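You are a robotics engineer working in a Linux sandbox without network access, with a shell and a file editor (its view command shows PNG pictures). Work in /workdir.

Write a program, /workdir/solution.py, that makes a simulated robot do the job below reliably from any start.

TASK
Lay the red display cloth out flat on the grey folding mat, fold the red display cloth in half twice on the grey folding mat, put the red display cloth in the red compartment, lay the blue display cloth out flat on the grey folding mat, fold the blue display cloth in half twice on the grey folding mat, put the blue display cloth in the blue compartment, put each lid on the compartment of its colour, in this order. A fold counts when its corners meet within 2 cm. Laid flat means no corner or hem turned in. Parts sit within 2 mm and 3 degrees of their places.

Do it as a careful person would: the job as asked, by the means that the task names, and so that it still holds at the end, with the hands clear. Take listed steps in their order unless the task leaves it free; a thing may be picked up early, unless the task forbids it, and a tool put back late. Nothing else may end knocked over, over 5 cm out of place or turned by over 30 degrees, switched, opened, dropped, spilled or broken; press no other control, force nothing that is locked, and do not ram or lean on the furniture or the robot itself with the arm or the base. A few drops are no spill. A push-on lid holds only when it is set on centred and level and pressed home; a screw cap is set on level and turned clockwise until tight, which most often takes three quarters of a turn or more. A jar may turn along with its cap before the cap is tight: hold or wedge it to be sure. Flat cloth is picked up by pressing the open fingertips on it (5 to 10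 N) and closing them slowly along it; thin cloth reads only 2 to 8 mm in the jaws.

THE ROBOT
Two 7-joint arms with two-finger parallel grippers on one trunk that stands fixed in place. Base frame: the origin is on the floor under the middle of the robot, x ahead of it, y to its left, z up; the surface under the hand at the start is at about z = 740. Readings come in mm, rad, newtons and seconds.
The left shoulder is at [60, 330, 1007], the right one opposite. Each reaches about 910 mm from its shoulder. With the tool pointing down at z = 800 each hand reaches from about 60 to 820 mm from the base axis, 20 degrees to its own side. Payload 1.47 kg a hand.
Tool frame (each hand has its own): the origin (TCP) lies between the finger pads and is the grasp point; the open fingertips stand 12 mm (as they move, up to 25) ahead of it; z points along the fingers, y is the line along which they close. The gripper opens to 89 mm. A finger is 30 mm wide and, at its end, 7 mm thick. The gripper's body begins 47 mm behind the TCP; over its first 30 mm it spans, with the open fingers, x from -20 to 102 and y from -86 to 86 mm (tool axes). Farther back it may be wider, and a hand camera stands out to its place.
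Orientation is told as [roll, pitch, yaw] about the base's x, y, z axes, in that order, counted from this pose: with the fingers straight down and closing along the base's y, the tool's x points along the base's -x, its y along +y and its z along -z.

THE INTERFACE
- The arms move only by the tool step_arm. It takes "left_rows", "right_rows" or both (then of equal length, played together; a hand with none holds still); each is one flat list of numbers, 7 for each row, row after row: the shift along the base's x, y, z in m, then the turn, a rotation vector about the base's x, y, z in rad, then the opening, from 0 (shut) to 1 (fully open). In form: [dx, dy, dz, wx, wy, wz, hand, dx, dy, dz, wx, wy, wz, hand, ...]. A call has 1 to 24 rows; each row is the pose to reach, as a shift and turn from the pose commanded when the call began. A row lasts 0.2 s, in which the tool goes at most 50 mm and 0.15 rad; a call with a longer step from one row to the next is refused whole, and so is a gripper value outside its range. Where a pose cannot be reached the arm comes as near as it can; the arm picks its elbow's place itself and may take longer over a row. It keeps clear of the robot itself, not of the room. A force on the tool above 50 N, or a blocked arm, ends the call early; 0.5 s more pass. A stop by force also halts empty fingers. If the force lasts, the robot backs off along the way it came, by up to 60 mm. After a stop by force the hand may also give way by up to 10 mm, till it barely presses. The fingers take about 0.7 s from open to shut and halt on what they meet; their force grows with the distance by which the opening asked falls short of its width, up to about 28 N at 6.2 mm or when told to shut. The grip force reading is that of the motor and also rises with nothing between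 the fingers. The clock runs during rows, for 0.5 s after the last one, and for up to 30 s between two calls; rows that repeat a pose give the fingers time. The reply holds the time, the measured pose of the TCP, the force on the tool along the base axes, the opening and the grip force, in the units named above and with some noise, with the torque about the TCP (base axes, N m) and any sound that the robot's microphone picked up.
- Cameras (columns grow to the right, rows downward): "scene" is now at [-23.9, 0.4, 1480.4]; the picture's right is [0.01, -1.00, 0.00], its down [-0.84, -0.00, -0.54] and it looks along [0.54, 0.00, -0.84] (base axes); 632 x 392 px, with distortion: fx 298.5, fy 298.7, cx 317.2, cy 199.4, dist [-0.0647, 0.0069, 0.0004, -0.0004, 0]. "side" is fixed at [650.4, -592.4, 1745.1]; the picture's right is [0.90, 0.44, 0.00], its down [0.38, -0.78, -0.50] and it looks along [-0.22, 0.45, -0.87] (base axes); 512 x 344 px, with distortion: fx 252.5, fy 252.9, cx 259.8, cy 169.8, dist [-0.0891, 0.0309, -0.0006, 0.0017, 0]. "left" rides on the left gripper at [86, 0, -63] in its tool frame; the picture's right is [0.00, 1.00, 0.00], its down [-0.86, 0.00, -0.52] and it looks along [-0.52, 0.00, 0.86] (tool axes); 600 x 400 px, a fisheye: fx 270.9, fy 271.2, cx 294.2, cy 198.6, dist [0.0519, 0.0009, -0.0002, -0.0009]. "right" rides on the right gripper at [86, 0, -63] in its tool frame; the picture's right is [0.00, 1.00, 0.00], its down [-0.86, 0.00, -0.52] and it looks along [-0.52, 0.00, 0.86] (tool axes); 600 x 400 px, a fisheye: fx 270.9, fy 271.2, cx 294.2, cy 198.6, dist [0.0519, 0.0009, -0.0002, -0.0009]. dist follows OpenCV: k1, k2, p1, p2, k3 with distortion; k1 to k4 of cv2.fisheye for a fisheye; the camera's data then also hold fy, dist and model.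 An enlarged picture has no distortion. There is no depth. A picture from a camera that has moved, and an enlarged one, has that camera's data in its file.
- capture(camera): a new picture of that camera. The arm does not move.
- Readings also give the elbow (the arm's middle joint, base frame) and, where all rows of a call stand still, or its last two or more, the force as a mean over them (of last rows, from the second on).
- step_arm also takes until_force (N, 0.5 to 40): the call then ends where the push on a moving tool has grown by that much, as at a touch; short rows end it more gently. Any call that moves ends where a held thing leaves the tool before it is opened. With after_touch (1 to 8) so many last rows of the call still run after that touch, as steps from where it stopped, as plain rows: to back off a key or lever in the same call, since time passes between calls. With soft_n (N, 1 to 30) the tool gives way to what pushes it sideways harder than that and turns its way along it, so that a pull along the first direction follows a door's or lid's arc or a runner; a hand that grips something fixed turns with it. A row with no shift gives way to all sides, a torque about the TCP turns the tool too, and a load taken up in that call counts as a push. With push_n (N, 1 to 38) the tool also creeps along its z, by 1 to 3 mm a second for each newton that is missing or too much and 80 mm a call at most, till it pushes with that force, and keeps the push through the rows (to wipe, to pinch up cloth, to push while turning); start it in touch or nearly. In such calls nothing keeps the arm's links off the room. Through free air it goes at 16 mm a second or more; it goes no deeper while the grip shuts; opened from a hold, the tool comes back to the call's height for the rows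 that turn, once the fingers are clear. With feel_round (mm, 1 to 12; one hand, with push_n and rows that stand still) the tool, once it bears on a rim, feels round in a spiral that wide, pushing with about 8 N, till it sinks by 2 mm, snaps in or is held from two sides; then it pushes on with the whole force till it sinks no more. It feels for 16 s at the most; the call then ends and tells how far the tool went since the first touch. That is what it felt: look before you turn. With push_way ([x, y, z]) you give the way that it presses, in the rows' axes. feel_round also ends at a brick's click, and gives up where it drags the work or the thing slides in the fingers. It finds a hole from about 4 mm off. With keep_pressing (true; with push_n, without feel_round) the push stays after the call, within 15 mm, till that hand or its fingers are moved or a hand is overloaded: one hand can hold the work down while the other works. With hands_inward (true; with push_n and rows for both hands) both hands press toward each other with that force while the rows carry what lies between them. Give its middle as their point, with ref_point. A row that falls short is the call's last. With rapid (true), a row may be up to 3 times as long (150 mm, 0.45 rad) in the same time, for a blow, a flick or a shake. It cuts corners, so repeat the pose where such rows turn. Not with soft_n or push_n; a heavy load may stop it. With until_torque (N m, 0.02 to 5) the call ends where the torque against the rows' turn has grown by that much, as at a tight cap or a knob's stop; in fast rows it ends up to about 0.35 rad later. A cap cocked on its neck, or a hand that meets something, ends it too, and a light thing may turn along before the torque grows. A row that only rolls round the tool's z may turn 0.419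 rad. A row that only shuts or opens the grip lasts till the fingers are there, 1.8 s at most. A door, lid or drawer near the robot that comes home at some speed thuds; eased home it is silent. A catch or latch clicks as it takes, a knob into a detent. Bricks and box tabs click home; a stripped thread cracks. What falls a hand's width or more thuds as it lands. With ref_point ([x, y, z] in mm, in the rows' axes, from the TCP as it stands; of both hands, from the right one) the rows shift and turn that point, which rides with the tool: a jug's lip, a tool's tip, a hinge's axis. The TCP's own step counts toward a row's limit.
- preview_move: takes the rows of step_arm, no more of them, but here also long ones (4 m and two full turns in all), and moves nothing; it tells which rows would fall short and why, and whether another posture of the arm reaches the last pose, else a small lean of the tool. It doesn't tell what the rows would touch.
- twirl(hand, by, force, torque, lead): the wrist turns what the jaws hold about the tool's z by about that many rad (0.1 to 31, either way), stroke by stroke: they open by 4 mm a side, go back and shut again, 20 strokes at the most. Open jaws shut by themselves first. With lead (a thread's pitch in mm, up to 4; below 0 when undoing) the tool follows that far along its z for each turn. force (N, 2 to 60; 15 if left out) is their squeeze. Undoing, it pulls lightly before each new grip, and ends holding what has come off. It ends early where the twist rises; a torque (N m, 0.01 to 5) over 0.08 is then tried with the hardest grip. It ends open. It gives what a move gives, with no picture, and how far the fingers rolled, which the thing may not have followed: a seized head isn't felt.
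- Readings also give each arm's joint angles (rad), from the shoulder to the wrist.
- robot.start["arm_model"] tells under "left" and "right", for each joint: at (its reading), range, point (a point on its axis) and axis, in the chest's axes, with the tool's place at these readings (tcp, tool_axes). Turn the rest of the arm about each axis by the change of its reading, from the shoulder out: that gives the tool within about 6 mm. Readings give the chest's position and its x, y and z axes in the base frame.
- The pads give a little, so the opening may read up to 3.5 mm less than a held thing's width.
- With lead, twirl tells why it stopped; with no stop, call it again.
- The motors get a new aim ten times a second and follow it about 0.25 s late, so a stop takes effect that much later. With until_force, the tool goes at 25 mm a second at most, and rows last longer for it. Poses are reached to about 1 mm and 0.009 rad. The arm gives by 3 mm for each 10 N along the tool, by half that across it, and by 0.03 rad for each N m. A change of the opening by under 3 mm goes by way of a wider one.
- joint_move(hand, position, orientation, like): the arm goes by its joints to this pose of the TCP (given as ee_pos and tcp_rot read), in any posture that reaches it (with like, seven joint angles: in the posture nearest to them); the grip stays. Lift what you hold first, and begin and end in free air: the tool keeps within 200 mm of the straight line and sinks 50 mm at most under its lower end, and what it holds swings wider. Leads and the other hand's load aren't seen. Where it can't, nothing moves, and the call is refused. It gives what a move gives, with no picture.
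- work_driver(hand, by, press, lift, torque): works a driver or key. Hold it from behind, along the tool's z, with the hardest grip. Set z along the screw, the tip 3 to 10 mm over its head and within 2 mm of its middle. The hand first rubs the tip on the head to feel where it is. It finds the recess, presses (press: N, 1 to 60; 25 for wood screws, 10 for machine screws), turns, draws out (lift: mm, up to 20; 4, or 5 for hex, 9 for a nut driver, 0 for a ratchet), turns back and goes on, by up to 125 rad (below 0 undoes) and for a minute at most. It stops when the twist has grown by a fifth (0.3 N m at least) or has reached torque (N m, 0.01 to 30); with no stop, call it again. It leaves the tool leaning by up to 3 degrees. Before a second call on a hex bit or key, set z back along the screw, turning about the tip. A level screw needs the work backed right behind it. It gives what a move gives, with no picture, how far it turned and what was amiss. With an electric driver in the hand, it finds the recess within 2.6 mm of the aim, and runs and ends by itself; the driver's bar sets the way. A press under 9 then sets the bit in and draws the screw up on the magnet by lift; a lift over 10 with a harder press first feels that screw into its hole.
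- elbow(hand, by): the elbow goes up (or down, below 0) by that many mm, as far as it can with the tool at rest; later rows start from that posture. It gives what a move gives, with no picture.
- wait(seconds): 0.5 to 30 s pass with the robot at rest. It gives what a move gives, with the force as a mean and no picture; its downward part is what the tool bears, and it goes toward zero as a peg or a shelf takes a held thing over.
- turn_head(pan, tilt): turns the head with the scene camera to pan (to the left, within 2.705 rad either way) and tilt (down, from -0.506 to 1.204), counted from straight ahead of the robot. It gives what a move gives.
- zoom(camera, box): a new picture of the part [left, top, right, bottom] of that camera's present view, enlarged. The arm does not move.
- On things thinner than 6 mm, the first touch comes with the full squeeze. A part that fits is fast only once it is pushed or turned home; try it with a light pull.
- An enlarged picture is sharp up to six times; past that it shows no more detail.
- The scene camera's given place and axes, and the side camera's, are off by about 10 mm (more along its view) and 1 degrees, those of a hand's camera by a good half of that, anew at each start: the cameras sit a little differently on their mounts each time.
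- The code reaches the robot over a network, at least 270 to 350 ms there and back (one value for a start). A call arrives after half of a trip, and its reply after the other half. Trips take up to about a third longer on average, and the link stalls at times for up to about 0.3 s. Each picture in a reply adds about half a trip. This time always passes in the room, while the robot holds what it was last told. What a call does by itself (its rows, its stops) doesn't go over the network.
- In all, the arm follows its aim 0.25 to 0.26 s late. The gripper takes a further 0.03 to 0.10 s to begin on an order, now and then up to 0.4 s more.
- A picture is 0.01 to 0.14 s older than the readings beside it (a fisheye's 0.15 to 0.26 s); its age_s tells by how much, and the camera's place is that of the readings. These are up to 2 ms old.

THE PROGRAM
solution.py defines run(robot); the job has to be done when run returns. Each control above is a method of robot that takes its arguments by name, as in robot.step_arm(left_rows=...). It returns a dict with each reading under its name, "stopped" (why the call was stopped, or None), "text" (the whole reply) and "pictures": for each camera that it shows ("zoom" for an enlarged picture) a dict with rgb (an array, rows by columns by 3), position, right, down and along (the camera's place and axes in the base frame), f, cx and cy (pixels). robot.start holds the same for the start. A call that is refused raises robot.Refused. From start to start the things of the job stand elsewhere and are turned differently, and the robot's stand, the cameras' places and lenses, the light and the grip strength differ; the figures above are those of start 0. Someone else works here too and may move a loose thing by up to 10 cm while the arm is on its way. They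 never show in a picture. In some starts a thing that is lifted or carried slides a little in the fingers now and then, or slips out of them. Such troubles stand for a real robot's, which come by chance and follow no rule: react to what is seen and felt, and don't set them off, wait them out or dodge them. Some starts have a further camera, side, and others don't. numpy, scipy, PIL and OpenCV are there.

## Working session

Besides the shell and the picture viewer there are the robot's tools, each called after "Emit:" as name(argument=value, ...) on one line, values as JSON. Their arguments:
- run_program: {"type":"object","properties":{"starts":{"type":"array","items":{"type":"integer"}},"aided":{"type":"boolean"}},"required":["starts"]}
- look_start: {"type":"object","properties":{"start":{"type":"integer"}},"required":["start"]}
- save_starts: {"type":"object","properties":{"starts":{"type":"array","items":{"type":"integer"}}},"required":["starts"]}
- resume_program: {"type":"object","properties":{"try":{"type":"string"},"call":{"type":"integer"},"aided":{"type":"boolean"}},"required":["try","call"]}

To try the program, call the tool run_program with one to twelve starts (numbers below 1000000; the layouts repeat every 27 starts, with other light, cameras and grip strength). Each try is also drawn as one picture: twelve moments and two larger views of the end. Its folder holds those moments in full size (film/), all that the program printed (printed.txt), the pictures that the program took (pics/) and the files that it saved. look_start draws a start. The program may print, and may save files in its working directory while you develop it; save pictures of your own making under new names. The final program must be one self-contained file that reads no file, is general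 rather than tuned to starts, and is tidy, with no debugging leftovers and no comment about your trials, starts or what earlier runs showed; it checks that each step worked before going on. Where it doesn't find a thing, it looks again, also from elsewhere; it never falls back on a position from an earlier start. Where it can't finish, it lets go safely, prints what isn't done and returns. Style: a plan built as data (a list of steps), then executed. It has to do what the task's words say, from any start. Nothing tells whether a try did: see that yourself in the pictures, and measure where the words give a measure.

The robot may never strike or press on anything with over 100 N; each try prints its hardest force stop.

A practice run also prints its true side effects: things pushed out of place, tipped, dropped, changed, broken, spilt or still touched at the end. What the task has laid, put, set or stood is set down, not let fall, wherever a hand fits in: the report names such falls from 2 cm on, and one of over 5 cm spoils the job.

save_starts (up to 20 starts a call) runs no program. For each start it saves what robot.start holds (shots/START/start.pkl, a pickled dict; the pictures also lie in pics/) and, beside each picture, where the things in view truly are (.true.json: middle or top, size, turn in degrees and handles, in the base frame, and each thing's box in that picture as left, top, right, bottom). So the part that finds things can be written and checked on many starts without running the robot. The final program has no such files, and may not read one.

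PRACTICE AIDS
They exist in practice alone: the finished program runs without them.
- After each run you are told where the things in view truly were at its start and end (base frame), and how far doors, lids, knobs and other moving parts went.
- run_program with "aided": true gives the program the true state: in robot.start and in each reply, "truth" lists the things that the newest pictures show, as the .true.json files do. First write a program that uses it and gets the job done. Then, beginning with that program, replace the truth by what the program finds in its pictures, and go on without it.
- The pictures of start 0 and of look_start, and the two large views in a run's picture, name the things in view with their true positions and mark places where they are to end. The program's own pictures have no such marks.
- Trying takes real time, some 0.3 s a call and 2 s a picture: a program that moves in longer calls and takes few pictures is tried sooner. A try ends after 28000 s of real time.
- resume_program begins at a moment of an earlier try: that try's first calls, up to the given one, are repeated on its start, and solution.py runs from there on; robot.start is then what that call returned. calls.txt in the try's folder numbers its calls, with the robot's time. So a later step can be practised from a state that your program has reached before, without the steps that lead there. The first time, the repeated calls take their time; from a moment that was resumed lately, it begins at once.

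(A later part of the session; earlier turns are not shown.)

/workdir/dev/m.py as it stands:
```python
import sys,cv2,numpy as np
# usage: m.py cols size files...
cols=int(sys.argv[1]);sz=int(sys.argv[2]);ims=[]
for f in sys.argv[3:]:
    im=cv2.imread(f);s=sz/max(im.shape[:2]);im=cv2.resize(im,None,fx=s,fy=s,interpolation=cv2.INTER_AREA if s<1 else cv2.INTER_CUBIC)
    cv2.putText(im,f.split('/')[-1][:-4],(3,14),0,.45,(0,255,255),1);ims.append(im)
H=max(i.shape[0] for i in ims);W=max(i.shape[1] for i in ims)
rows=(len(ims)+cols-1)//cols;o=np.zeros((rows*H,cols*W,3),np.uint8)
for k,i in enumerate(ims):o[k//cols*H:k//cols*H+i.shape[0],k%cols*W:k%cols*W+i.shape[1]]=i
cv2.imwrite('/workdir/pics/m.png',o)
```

Emit:
run_program(starts=[0,1,4], aided=true)

```text
start 0: the program ran to its end; ended at 28 s after 12 calls; force stops 0; side effects: display cloth red is still touched; picture: runs/004_start0/film.png
truly, at the start (base frame, mm): red display cloth middle [363.0, 347.0, 761.0], its own corners [[402.0, 351.0, 743.0], [421.0, 288.0, 744.0], [406.0, 251.0, 743.0], [281.0, 377.0, 742.0]], 24% lying open; grey folding mat top [440.0, 86.0, 742.0], turned -90.0 degrees; red compartment top [337.0, -197.0, 746.0], turned -90.0 degrees; blue display cloth middle [593.0, 396.0, 760.0], its own corners [[571.0, 419.0, 741.0], [584.0, 476.0, 759.0], [686.0, 464.0, 745.0], [531.0, 369.0, 760.0]], 22% lying open; blue compartment top [513.0, -197.0, 746.0], turned -90.0 degrees; red box lid middle [592.0, -411.0, 756.0], turned 166.0 degrees; blue box lid middle [346.0, -426.0, 756.0], turned -175.0 degrees; cloth box middle [425.0, -197.0, 762.0], turned -90.0 degrees
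truly, at the end (base frame, mm): red display cloth middle [594.0, 87.0, 978.0], its own corners [[611.0, 76.0, 813.0], [639.0, 101.0, 905.0], [598.0, 99.0, 1153.0], [548.0, 83.0, 941.0]], 12% lying open; grey folding mat top [440.0, 86.0, 742.0], turned -90.0 degrees; red compartment top [337.0, -197.0, 746.0], turned -90.0 degrees; blue display cloth middle [593.0, 396.0, 760.0], its own corners [[571.0, 419.0, 741.0], [584.0, 476.0, 759.0], [686.0, 464.0, 745.0], [531.0, 369.0, 760.0]], 22% lying open; blue compartment top [513.0, -197.0, 746.0], turned -90.0 degrees; red box lid middle [592.0, -411.0, 756.0], turned 166.0 degrees; blue box lid middle [346.0, -426.0, 756.0], turned -175.0 degrees; cloth box middle [425.0, -197.0, 762.0], turned -90.0 degrees
1.0, 109.0, 918.0], [507.0, 145.0, 892.0]], 'top_z': 1172.0, 'own_corners': [[528.0, 92.0, 831.0], [579.0, 53.0, 919.0], [551.0, 68.0, 1168.0], [529.0, 140.0, 964.0]], 'lies_open': 0.13}
# 6 zoom real 3.3 sim None None ['zoom']
{'name': 'red display cloth', 'centre': [539.0, 84.0, 997.0], 'corners': [[494.0, 53.0, 925.0], [523.0, 28.0, 897.0], [592.0, 99.0, 916.0], [526.0, 139.0, 889.0]], 'top_z': 1173.0, 'own_corners': [[531.0, 78.0, 830.0], [551.0, 43.0, 921.0], [551.0, 69.0, 1171.0], [544.0, 130.0, 963.0]], 'lies_open': 0.13}
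# 7 capture real 2.0 sim None None ['left']
{'name': 'red display cloth', 'centre': [542.0, 81.0, 997.0], 'corners': [[510.0, 35.0, 927.0], [545.0, 19.0, 900.0], [590.0, 111.0, 916.0], [526.0, 131.0, 893.0]], 'top_z': 1173.0, 'own_corners': [[544.0, 68.0, 831.0], [561.0, 47.0, 920.0], [551.0, 69.0, 1169.0], [534.0, 125.0, 961.0]], 'lies_open': 0.13}
# 8 step_arm real 7.3 sim 24.4 None []
    left [537.8, 85.2, 1186.7] [0.0, -0.002, 1.572] [0.1, -0.2, -0.6] 1.5 28.0 [0.976, 0.478, -0.888, 0.892, 0.386, 1.909, -1.29]
# 9 zoom real 1.4 sim None None ['zoom']
{'name': 'red display cloth', 'centre': [538.0, 91.0, 995.0], 'corners': [[488.0, 67.0, 887.0], [580.0, 56.0, 924.0], [597.0, 90.0, 896.0], [511.0, 141.0, 915.0]], 'top_z': 1171.0, 'own_corners': [[546.0, 87.0, 828.0], [574.0, 114.0, 918.0], [553.0, 101.0, 1168.0], [492.0, 85.0, 960.0]], 'lies_open': 0.13}
# 10 zoom real 2.2 sim None None ['zoom']
{'name': 'red display cloth', 'centre': [536.0, 90.0, 995.0], 'corners': [[480.0, 74.0, 888.0], [571.0, 48.0, 923.0], [592.0, 78.0, 895.0], [518.0, 143.0, 915.0]], 'top_z': 1172.0, 'own_corners': [[540.0, 82.0, 828.0], [578.0, 110.0, 919.0], [553.0, 101.0, 1169.0], [489.0, 92.0, 961.0]], 'lies_open': 0.13}
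# 11 step_arm real 3.8 sim 26.9 None []
    left [583.7, 84.8, 1169.3] [0.0, -0.002, 1.571] [-1.1, 0.2, 0.7] 1.5 28.0 [0.588, 0.773, -0.745, 0.347, 0.576, 2.093, -1.255]
['time_s: 26.9', 'left hand out of reach, approached as far as the arm can: row 2 (row 2: the arm is stretched; short by 25.0 mm and 0.0 rad)', "left joints allow a turn about the tool's z of: [1.92, -4.363]"]
# 12 zoom real 1.8 sim None None ['zoom']
{'name': 'red display cloth', 'centre': [565.0, 88.0, 979.0], 'corners': [[500.0, 68.0, 878.0], [592.0, 43.0, 905.0], [610.0, 110.0, 1078.0], [532.0, 141.0, 902.0]], 'top_z': 1154.0, 'own_corners': [[552.0, 87.0, 812.0], [596.0, 117.0, 899.0], [599.0, 97.0, 1149.0], [516.0, 87.0, 950.0]], 'lies_open': 0.14}
wall 13:08:10

start 1: the program ran to its end; ended at 22 s after 12 calls; force stops 0; side effects: display cloth red is still touched; picture: runs/004_start1/film.png
truly, at the start (base frame, mm): red display cloth middle [380.0, 241.0, 761.0], its own corners [[408.0, 240.0, 741.0], [431.0, 178.0, 755.0], [381.0, 147.0, 741.0], [429.0, 313.0, 741.0]], 20% lying open; grey folding mat top [490.0, -64.0, 742.0], turned -90.0 degrees; red compartment top [387.0, -347.0, 746.0], turned -90.0 degrees; blue display cloth middle [625.0, 241.0, 758.0], its own corners [[593.0, 259.0, 743.0], [595.0, 328.0, 754.0], [597.0, 331.0, 743.0], [695.0, 175.0, 742.0]], 27% lying open; blue compartment top [563.0, -347.0, 746.0], turned -90.0 degrees; red box lid middle [632.0, -575.0, 756.0], turned 83.0 degrees; blue box lid middle [403.0, -572.0, 756.0], turned -116.0 degrees; cloth box middle [475.0, -347.0, 762.0], turned -90.0 degrees
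truly, at the end (base frame, mm): red display cloth middle [520.0, 37.0, 1054.0], its own corners [[493.0, 59.0, 915.0], [527.0, 62.0, 931.0], [537.0, -52.0, 1127.0], [556.0, -1.0, 1059.0]], 13% lying open; grey folding mat top [490.0, -64.0, 742.0], turned -90.0 degrees; red compartment top [387.0, -347.0, 746.0], turned -90.0 degrees; blue display cloth middle [625.0, 241.0, 758.0], its own corners [[593.0, 259.0, 743.0], [595.0, 328.0, 754.0], [597.0, 331.0, 743.0], [695.0, 175.0, 742.0]], 27% lying open; blue compartment top [563.0, -347.0, 746.0], turned -90.0 degrees; red box lid middle [632.0, -575.0, 756.0], turned 83.0 degrees; blue box lid middle [403.0, -572.0, 756.0], turned -116.0 degrees; cloth box middle [475.0, -347.0, 762.0], turned -90.0 degrees
], [552.0, 69.0, 969.0]], 'top_z': 1185.0, 'own_corners': [[556.0, 54.0, 916.0], [576.0, 29.0, 934.0], [479.0, -31.0, 1129.0], [530.0, -20.0, 1062.0]], 'lies_open': 0.12}
# 6 zoom real 2.1 sim None None ['zoom']
{'name': 'red display cloth', 'centre': [547.0, 30.0, 1056.0], 'corners': [[489.0, 37.0, 963.0], [479.0, -30.0, 1129.0], [615.0, 16.0, 1036.0], [554.0, 79.0, 972.0]], 'top_z': 1185.0, 'own_corners': [[554.0, 65.0, 918.0], [571.0, 36.0, 933.0], [479.0, -30.0, 1129.0], [529.0, -19.0, 1062.0]], 'lies_open': 0.14}
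# 7 capture real 2.3 sim None None ['left']
{'name': 'red display cloth', 'centre': [548.0, 27.0, 1056.0], 'corners': [[518.0, 74.0, 946.0], [479.0, -31.0, 1130.0], [617.0, 18.0, 1036.0], [550.0, 74.0, 970.0]], 'top_z': 1186.0, 'own_corners': [[552.0, 58.0, 917.0], [573.0, 33.0, 934.0], [479.0, -31.0, 1130.0], [533.0, -21.0, 1061.0]], 'lies_open': 0.13}
# 8 step_arm real 5.6 sim 18.7 None []
    left [525.2, 9.5, 1185.0] [0.003, 0.0, 1.564] [0.2, 0.4, -1.1] 3.0 22.3 [0.604, 0.644, -0.002, 0.464, 0.003, 2.037, -0.976]
# 9 zoom real 1.4 sim None None ['zoom']
{'name': 'red display cloth', 'centre': [520.0, 37.0, 1054.0], 'corners': [[493.0, -11.0, 960.0], [537.0, -51.0, 1127.0], [562.0, 91.0, 1032.0], [479.0, 65.0, 968.0]], 'top_z': 1183.0, 'own_corners': [[493.0, 59.0, 915.0], [527.0, 62.0, 931.0], [537.0, -51.0, 1127.0], [555.0, -1.0, 1059.0]], 'lies_open': 0.13}
# 10 zoom real 2.0 sim None None ['zoom']
{'name': 'red display cloth', 'centre': [521.0, 38.0, 1054.0], 'corners': [[492.0, -10.0, 960.0], [537.0, -52.0, 1127.0], [564.0, 91.0, 1033.0], [482.0, 67.0, 968.0]], 'top_z': 1183.0, 'own_corners': [[495.0, 61.0, 915.0], [529.0, 63.0, 931.0], [537.0, -52.0, 1127.0], [556.0, -1.0, 1059.0]], 'lies_open': 0.13}
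# 11 step_arm real 2.2 sim 21.0 None []
    left [525.4, 9.6, 1185.1] [0.003, 0.0, 1.562] [1.0, 0.3, 1.2] 3.0 22.6 [0.604, 0.644, -0.002, 0.464, 0.003, 2.037, -0.976]
['time_s: 21.0', 'left hand out of reach, approached as far as the arm can: row 1 (row 1: the arm is stretched; short by 36.0 mm and 0.0 rad)', "left joints allow a turn about the tool's z of: [2.094, -4.014]"]
# 12 zoom real 1.6 sim None None ['zoom']
{'name': 'red display cloth', 'centre': [520.0, 37.0, 1054.0], 'corners': [[490.0, -12.0, 960.0], [537.0, -52.0, 1127.0], [563.0, 91.0, 1032.0], [481.0, 66.0, 968.0]], 'top_z': 1183.0, 'own_corners': [[494.0, 59.0, 915.0], [528.0, 61.0, 931.0], [537.0, -52.0, 1127.0], [556.0, -2.0, 1059.0]], 'lies_open': 0.13}
wall 13:07:55

start 4: the program crashed; ended at 18 s after 6 calls; force stops 0; side effects: none; picture: runs/004_start4/film.png
truly, at the start (base frame, mm): red display cloth middle [428.0, 343.0, 761.0], its own corners [[455.0, 323.0, 741.0], [434.0, 263.0, 758.0], [375.0, 241.0, 744.0], [394.0, 419.0, 742.0]], 24% lying open; grey folding mat top [490.0, 86.0, 742.0], turned -90.0 degrees; red compartment top [387.0, -197.0, 746.0], turned -90.0 degrees; blue display cloth middle [621.0, 428.0, 761.0], its own corners [[603.0, 453.0, 742.0], [625.0, 504.0, 753.0], [720.0, 486.0, 741.0], [545.0, 415.0, 741.0]], 22% lying open; blue compartment top [563.0, -197.0, 746.0], turned -90.0 degrees; red box lid middle [598.0, -419.0, 756.0], turned 156.0 degrees; blue box lid middle [378.0, -419.0, 756.0], turned -90.0 degrees; cloth box middle [475.0, -197.0, 762.0], turned -90.0 degrees
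truly, at the end (base frame, mm): red display cloth middle [426.0, 336.0, 759.0], its own corners [[455.0, 323.0, 741.0], [438.0, 260.0, 757.0], [370.0, 246.0, 756.0], [384.0, 409.0, 743.0]], 24% lying open; grey folding mat top [490.0, 86.0, 742.0], turned -90.0 degrees; red compartment top [387.0, -197.0, 746.0], turned -90.0 degrees; blue display cloth middle [621.0, 428.0, 761.0], its own corners [[603.0, 453.0, 742.0], [625.0, 504.0, 753.0], [720.0, 486.0, 741.0], [545.0, 415.0, 741.0]], 22% lying open; blue compartment top [563.0, -197.0, 746.0], turned -90.0 degrees; red box lid middle [598.0, -419.0, 756.0], turned 156.0 degrees; blue box lid middle [378.0, -419.0, 756.0], turned -90.0 degrees; cloth box middle [475.0, -197.0, 762.0], turned -90.0 degrees
 real 16.3 sim 15.5 None []
    left [383.3, 252.6, 767.5] [0.0, 0.0, 2.664] [0.7, -1.0, 5.4] 5.3 3.9 [0.784, 0.0, -0.55, 2.744, 0.0, 0.398, -0.243]
['time_s: 15.5', "left joints allow a turn about the tool's z of: [2.793, -3.316]"]
# 4 step_arm real 3.1 sim 16.9 stopped in row 3 (left hand): the held thing left the tool; the commanded pose is now the measured one []
    left [383.7, 251.3, 816.0] [-0.002, 0.014, 2.663] [0.5, -0.3, 2.6] 0.0 22.5 [0.735, -0.197, -0.525, 2.73, -0.176, 0.578, -0.113]
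['time_s: 16.9', "left joints allow a turn about the tool's z of: [3.665, -3.316]", "right joints allow a turn about the tool's z of: [4.712, -3.142]", 'stopped in row 3 (left hand): the held thing left the tool; the commanded pose is now the measured one']
    right [407.6, -292.7, 1105.3] [0.016, 0.171, -1.712] [-1.3, 0.9, 1.4] 88.8 0.0 [0.393, -0.492, -0.295, 2.11, 0.023, 1.447, -1.302]
['time_s: 16.9', "left joints allow a turn about the tool's z of: [3.665, -3.316]", "right joints allow a turn about the tool's z of: [4.712, -3.142]", 'stopped in row 3 (left hand): the held thing left the tool; the commanded pose is now the measured one']
# 5 zoom real 0.9 sim None None ['zoom']
{'name': 'red display cloth', 'centre': [426.0, 336.0, 759.0], 'corners': [[384.0, 409.0, 743.0], [349.0, 257.0, 749.0], [458.0, 271.0, 747.0], [489.0, 407.0, 775.0]], 'top_z': 797.0, 'own_corners': [[455.0, 323.0, 741.0], [438.0, 260.0, 757.0], [370.0, 246.0, 756.0], [384.0, 409.0, 743.0]], 'lies_open': 0.24}
Traceback (most recent call last):
  File "solution.py", line 94, in run
    o=aim(b,'right',P,150);print(T(o,'red display cloth'))
  File "solution.py", line 79, in aim
    return b.call('zoom',camera=cam,box=[int(max(0,x-half)),int(max(0,y-half)),int(min(W,x+half)),int(min(H,y+half))])
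           ~~~~~~^^^^^^^^^^^^^^^^^^^^^^^^^^^^^^^^^^^^^^^^^^^^^^^^^^^^^^^^^^^^^^^^^^^^^^^^^^^^^^^^^^^^^^^^^^^^^^^^^^^^^
  File "solution.py", line 18, in call
    t=time.time();o=getattr(s.r,name)(**k);s.n+=1
                    ~~~~~~~~~~~~~~~~~^^^^^
Refused: -46 is not a number from 0 to 400
```

```bash
cd /workdir; for s in 0 1 4; do grep -E '^#|^wall|^corner|^    left' runs/004_start$s/printed.txt | cut -c1-170; done; python3 dev/m.py 4 480 runs/004_start0/pics/0*zoom.png runs/004_start0/pics/0[01][1-9]_left.png runs/004_start1/pics/0*zoom.png
```

```text
wall 13:07:06
corner 2 [406. 251. 743.] [ 0.40878292 -0.91263165] True 0.4211200743810219
# 1 step_arm real 2.7 sim 3.9 None []
    left [397.9, 266.9, 785.4] [0.0, 0.004, 0.421] [0.2, -0.4, -0.1] 39.9 0.1 [1.04, -0.049, -0.869, 2.698, -0.075, 0.478, -2.484]
# 2 step_arm real 5.0 sim 6.0 stopped in row 1 (left hand): the force on the tool changed by as much as was asked; the commanded pose now lies on the row's line, as far a
    left [397.4, 265.5, 767.0] [-0.002, 0.002, 0.419] [0.1, 0.4, 1.4] 39.9 0.5 [1.054, 0.049, -0.848, 2.705, 0.098, 0.407, -2.608]
# 3 step_arm real 22.5 sim 14.6 None []
    left [398.9, 266.6, 767.3] [-0.001, 0.0, 0.42] [-0.7, 1.2, 7.2] 4.8 2.1 [1.051, 0.051, -0.846, 2.702, 0.099, 0.407, -2.608]
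# 4 step_arm real 11.3 sim 19.3 None []
    left [536.4, 83.6, 1188.4] [-0.002, -0.002, 0.001] [0.5, 0.2, -0.3] 1.5 27.4 [0.831, 0.412, -0.588, 0.899, 0.236, 1.883, -2.782]
# 5 zoom real 1.3 sim None None ['zoom']
# 6 zoom real 3.3 sim None None ['zoom']
# 7 capture real 2.0 sim None None ['left']
# 8 step_arm real 7.3 sim 24.4 None []
    left [537.8, 85.2, 1186.7] [0.0, -0.002, 1.572] [0.1, -0.2, -0.6] 1.5 28.0 [0.976, 0.478, -0.888, 0.892, 0.386, 1.909, -1.29]
# 9 zoom real 1.4 sim None None ['zoom']
# 10 zoom real 2.2 sim None None ['zoom']
# 11 step_arm real 3.8 sim 26.9 None []
    left [583.7, 84.8, 1169.3] [0.0, -0.002, 1.571] [-1.1, 0.2, 0.7] 1.5 28.0 [0.588, 0.773, -0.745, 0.347, 0.576, 2.093, -1.255]
# 12 zoom real 1.8 sim None None ['zoom']
wall 13:08:10
wall 13:07:05
corner 2 [381. 147. 741.] [ 0.0106377  -0.99994342] False 1.581434223370438
# 1 step_arm real 3.0 sim 3.9 None []
    left [379.1, 167.9, 785.0] [0.002, 0.002, 1.581] [-0.5, 0.9, 0.4] 40.0 0.1 [0.314, 0.009, 0.154, 2.651, 0.002, 0.483, -1.093]
# 2 step_arm real 4.2 sim 5.9 stopped in row 1 (left hand): the force on the tool changed by as much as was asked; the commanded pose now lies on the row's line, as far a
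    left [380.8, 167.4, 767.8] [0.002, 0.002, 1.58] [0.8, -0.2, 1.8] 40.0 0.2 [0.312, 0.072, 0.152, 2.649, -0.021, 0.421, -1.079]
# 3 step_arm real 9.6 sim 9.5 None []
    left [380.6, 167.1, 767.8] [-0.001, -0.002, 1.58] [-1.7, 1.0, 7.4] 3.0 22.6 [0.316, 0.072, 0.15, 2.651, -0.033, 0.419, -1.066]
# 4 step_arm real 14.1 sim 14.7 None []
    left [525.4, 9.6, 1187.8] [-0.007, 0.002, 0.49] [-0.5, 0.1, 0.1] 3.0 22.8 [0.538, 0.632, 0.194, 0.483, -0.122, 2.026, -2.011]
# 5 zoom real 2.0 sim None None ['zoom']
# 6 zoom real 2.1 sim None None ['zoom']
# 7 capture real 2.3 sim None None ['left']
# 8 step_arm real 5.6 sim 18.7 None []
    left [525.2, 9.5, 1185.0] [0.003, 0.0, 1.564] [0.2, 0.4, -1.1] 3.0 22.3 [0.604, 0.644, -0.002, 0.464, 0.003, 2.037, -0.976]
# 9 zoom real 1.4 sim None None ['zoom']
# 10 zoom real 2.0 sim None None ['zoom']
# 11 step_arm real 2.2 sim 21.0 None []
    left [525.4, 9.6, 1185.1] [0.003, 0.0, 1.562] [1.0, 0.3, 1.2] 3.0 22.6 [0.604, 0.644, -0.002, 0.464, 0.003, 2.037, -0.976]
# 12 zoom real 1.6 sim None None ['zoom']
wall 13:07:55
wall 13:07:06
corner 2 [375. 241. 744.] [-0.4610788 -0.8873592] True 2.6623820988519755
# 1 step_arm real 3.8 sim 5.3 None []
    left [381.8, 252.9, 785.4] [-0.002, -0.005, 2.663] [-0.6, 0.1, -0.1] 40.0 0.0 [0.775, -0.082, -0.557, 2.742, -0.101, 0.475, -0.168]
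# 2 step_arm real 4.2 sim 7.3 stopped in row 1 (left hand): the force on the tool changed by as much as was asked; the commanded pose now lies on the row's line, as far a
    left [382.6, 252.6, 766.7] [-0.005, -0.003, 2.662] [-0.4, 0.1, 2.0] 40.0 0.5 [0.789, 0.0, -0.552, 2.745, -0.014, 0.398, -0.23]
# 3 step_arm real 16.3 sim 15.5 None []
    left [383.3, 252.6, 767.5] [0.0, 0.0, 2.664] [0.7, -1.0, 5.4] 5.3 3.9 [0.784, 0.0, -0.55, 2.744, 0.0, 0.398, -0.243]
# 4 step_arm real 3.1 sim 16.9 stopped in row 3 (left hand): the held thing left the tool; the commanded pose is now the measured one []
    left [383.7, 251.3, 816.0] [-0.002, 0.014, 2.663] [0.5, -0.3, 2.6] 0.0 22.5 [0.735, -0.197, -0.525, 2.73, -0.176, 0.578, -0.113]
# 5 zoom real 0.9 sim None None ['zoom'][ WARN:0@0.066] global loadsave.cpp:275 findDecoder imread_('runs/004_start0/pics/0[01][1-9]_left.png'): can't open/read file: check file path/integrity
Traceback (most recent call last):
  File "/workdir/dev/m.py", line 5, in <module>
    im=cv2.imread(f);s=sz/max(im.shape[:2]);im=cv2.resize(im,None,fx=s,fy=s,interpolation=cv2.INTER_AREA if s<1 else cv2.INTER_CUBIC)
                              ^^^^^^^^
AttributeError: 'NoneType' object has no attribute 'shape'
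```

View /workdir/pics/m.png

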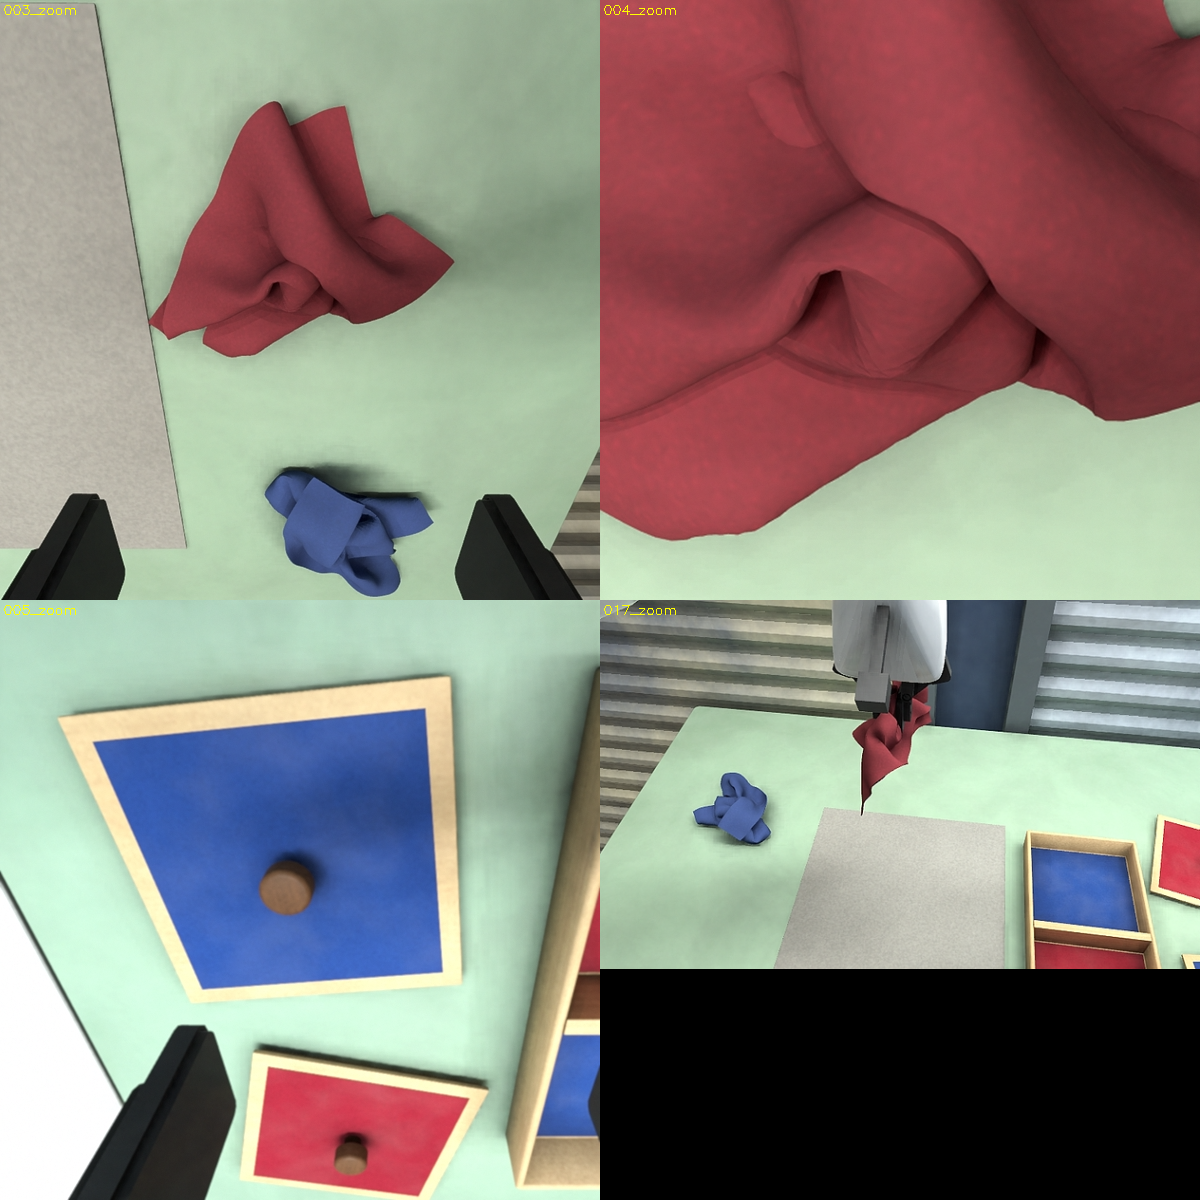

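```bash
cd /workdir && ls runs/004_start0/pics/*.png; python3 dev/m.py 4 450 runs/004_start0/pics/0*zoom.png runs/004_start1/pics/0*zoom.png runs/004_start0/pics/010_left.png
```

```text
runs/004_start0/pics/000_left.png
runs/004_start0/pics/000_right.png
runs/004_start0/pics/000_scene.png
runs/004_start0/pics/000_side.png
runs/004_start0/pics/007_zoom.png
runs/004_start0/pics/009_zoom.png
runs/004_start0/pics/010_left.png
runs/004_start0/pics/012_zoom.png
runs/004_start0/pics/014_zoom.png
runs/004_start0/pics/016_zoom.png
```

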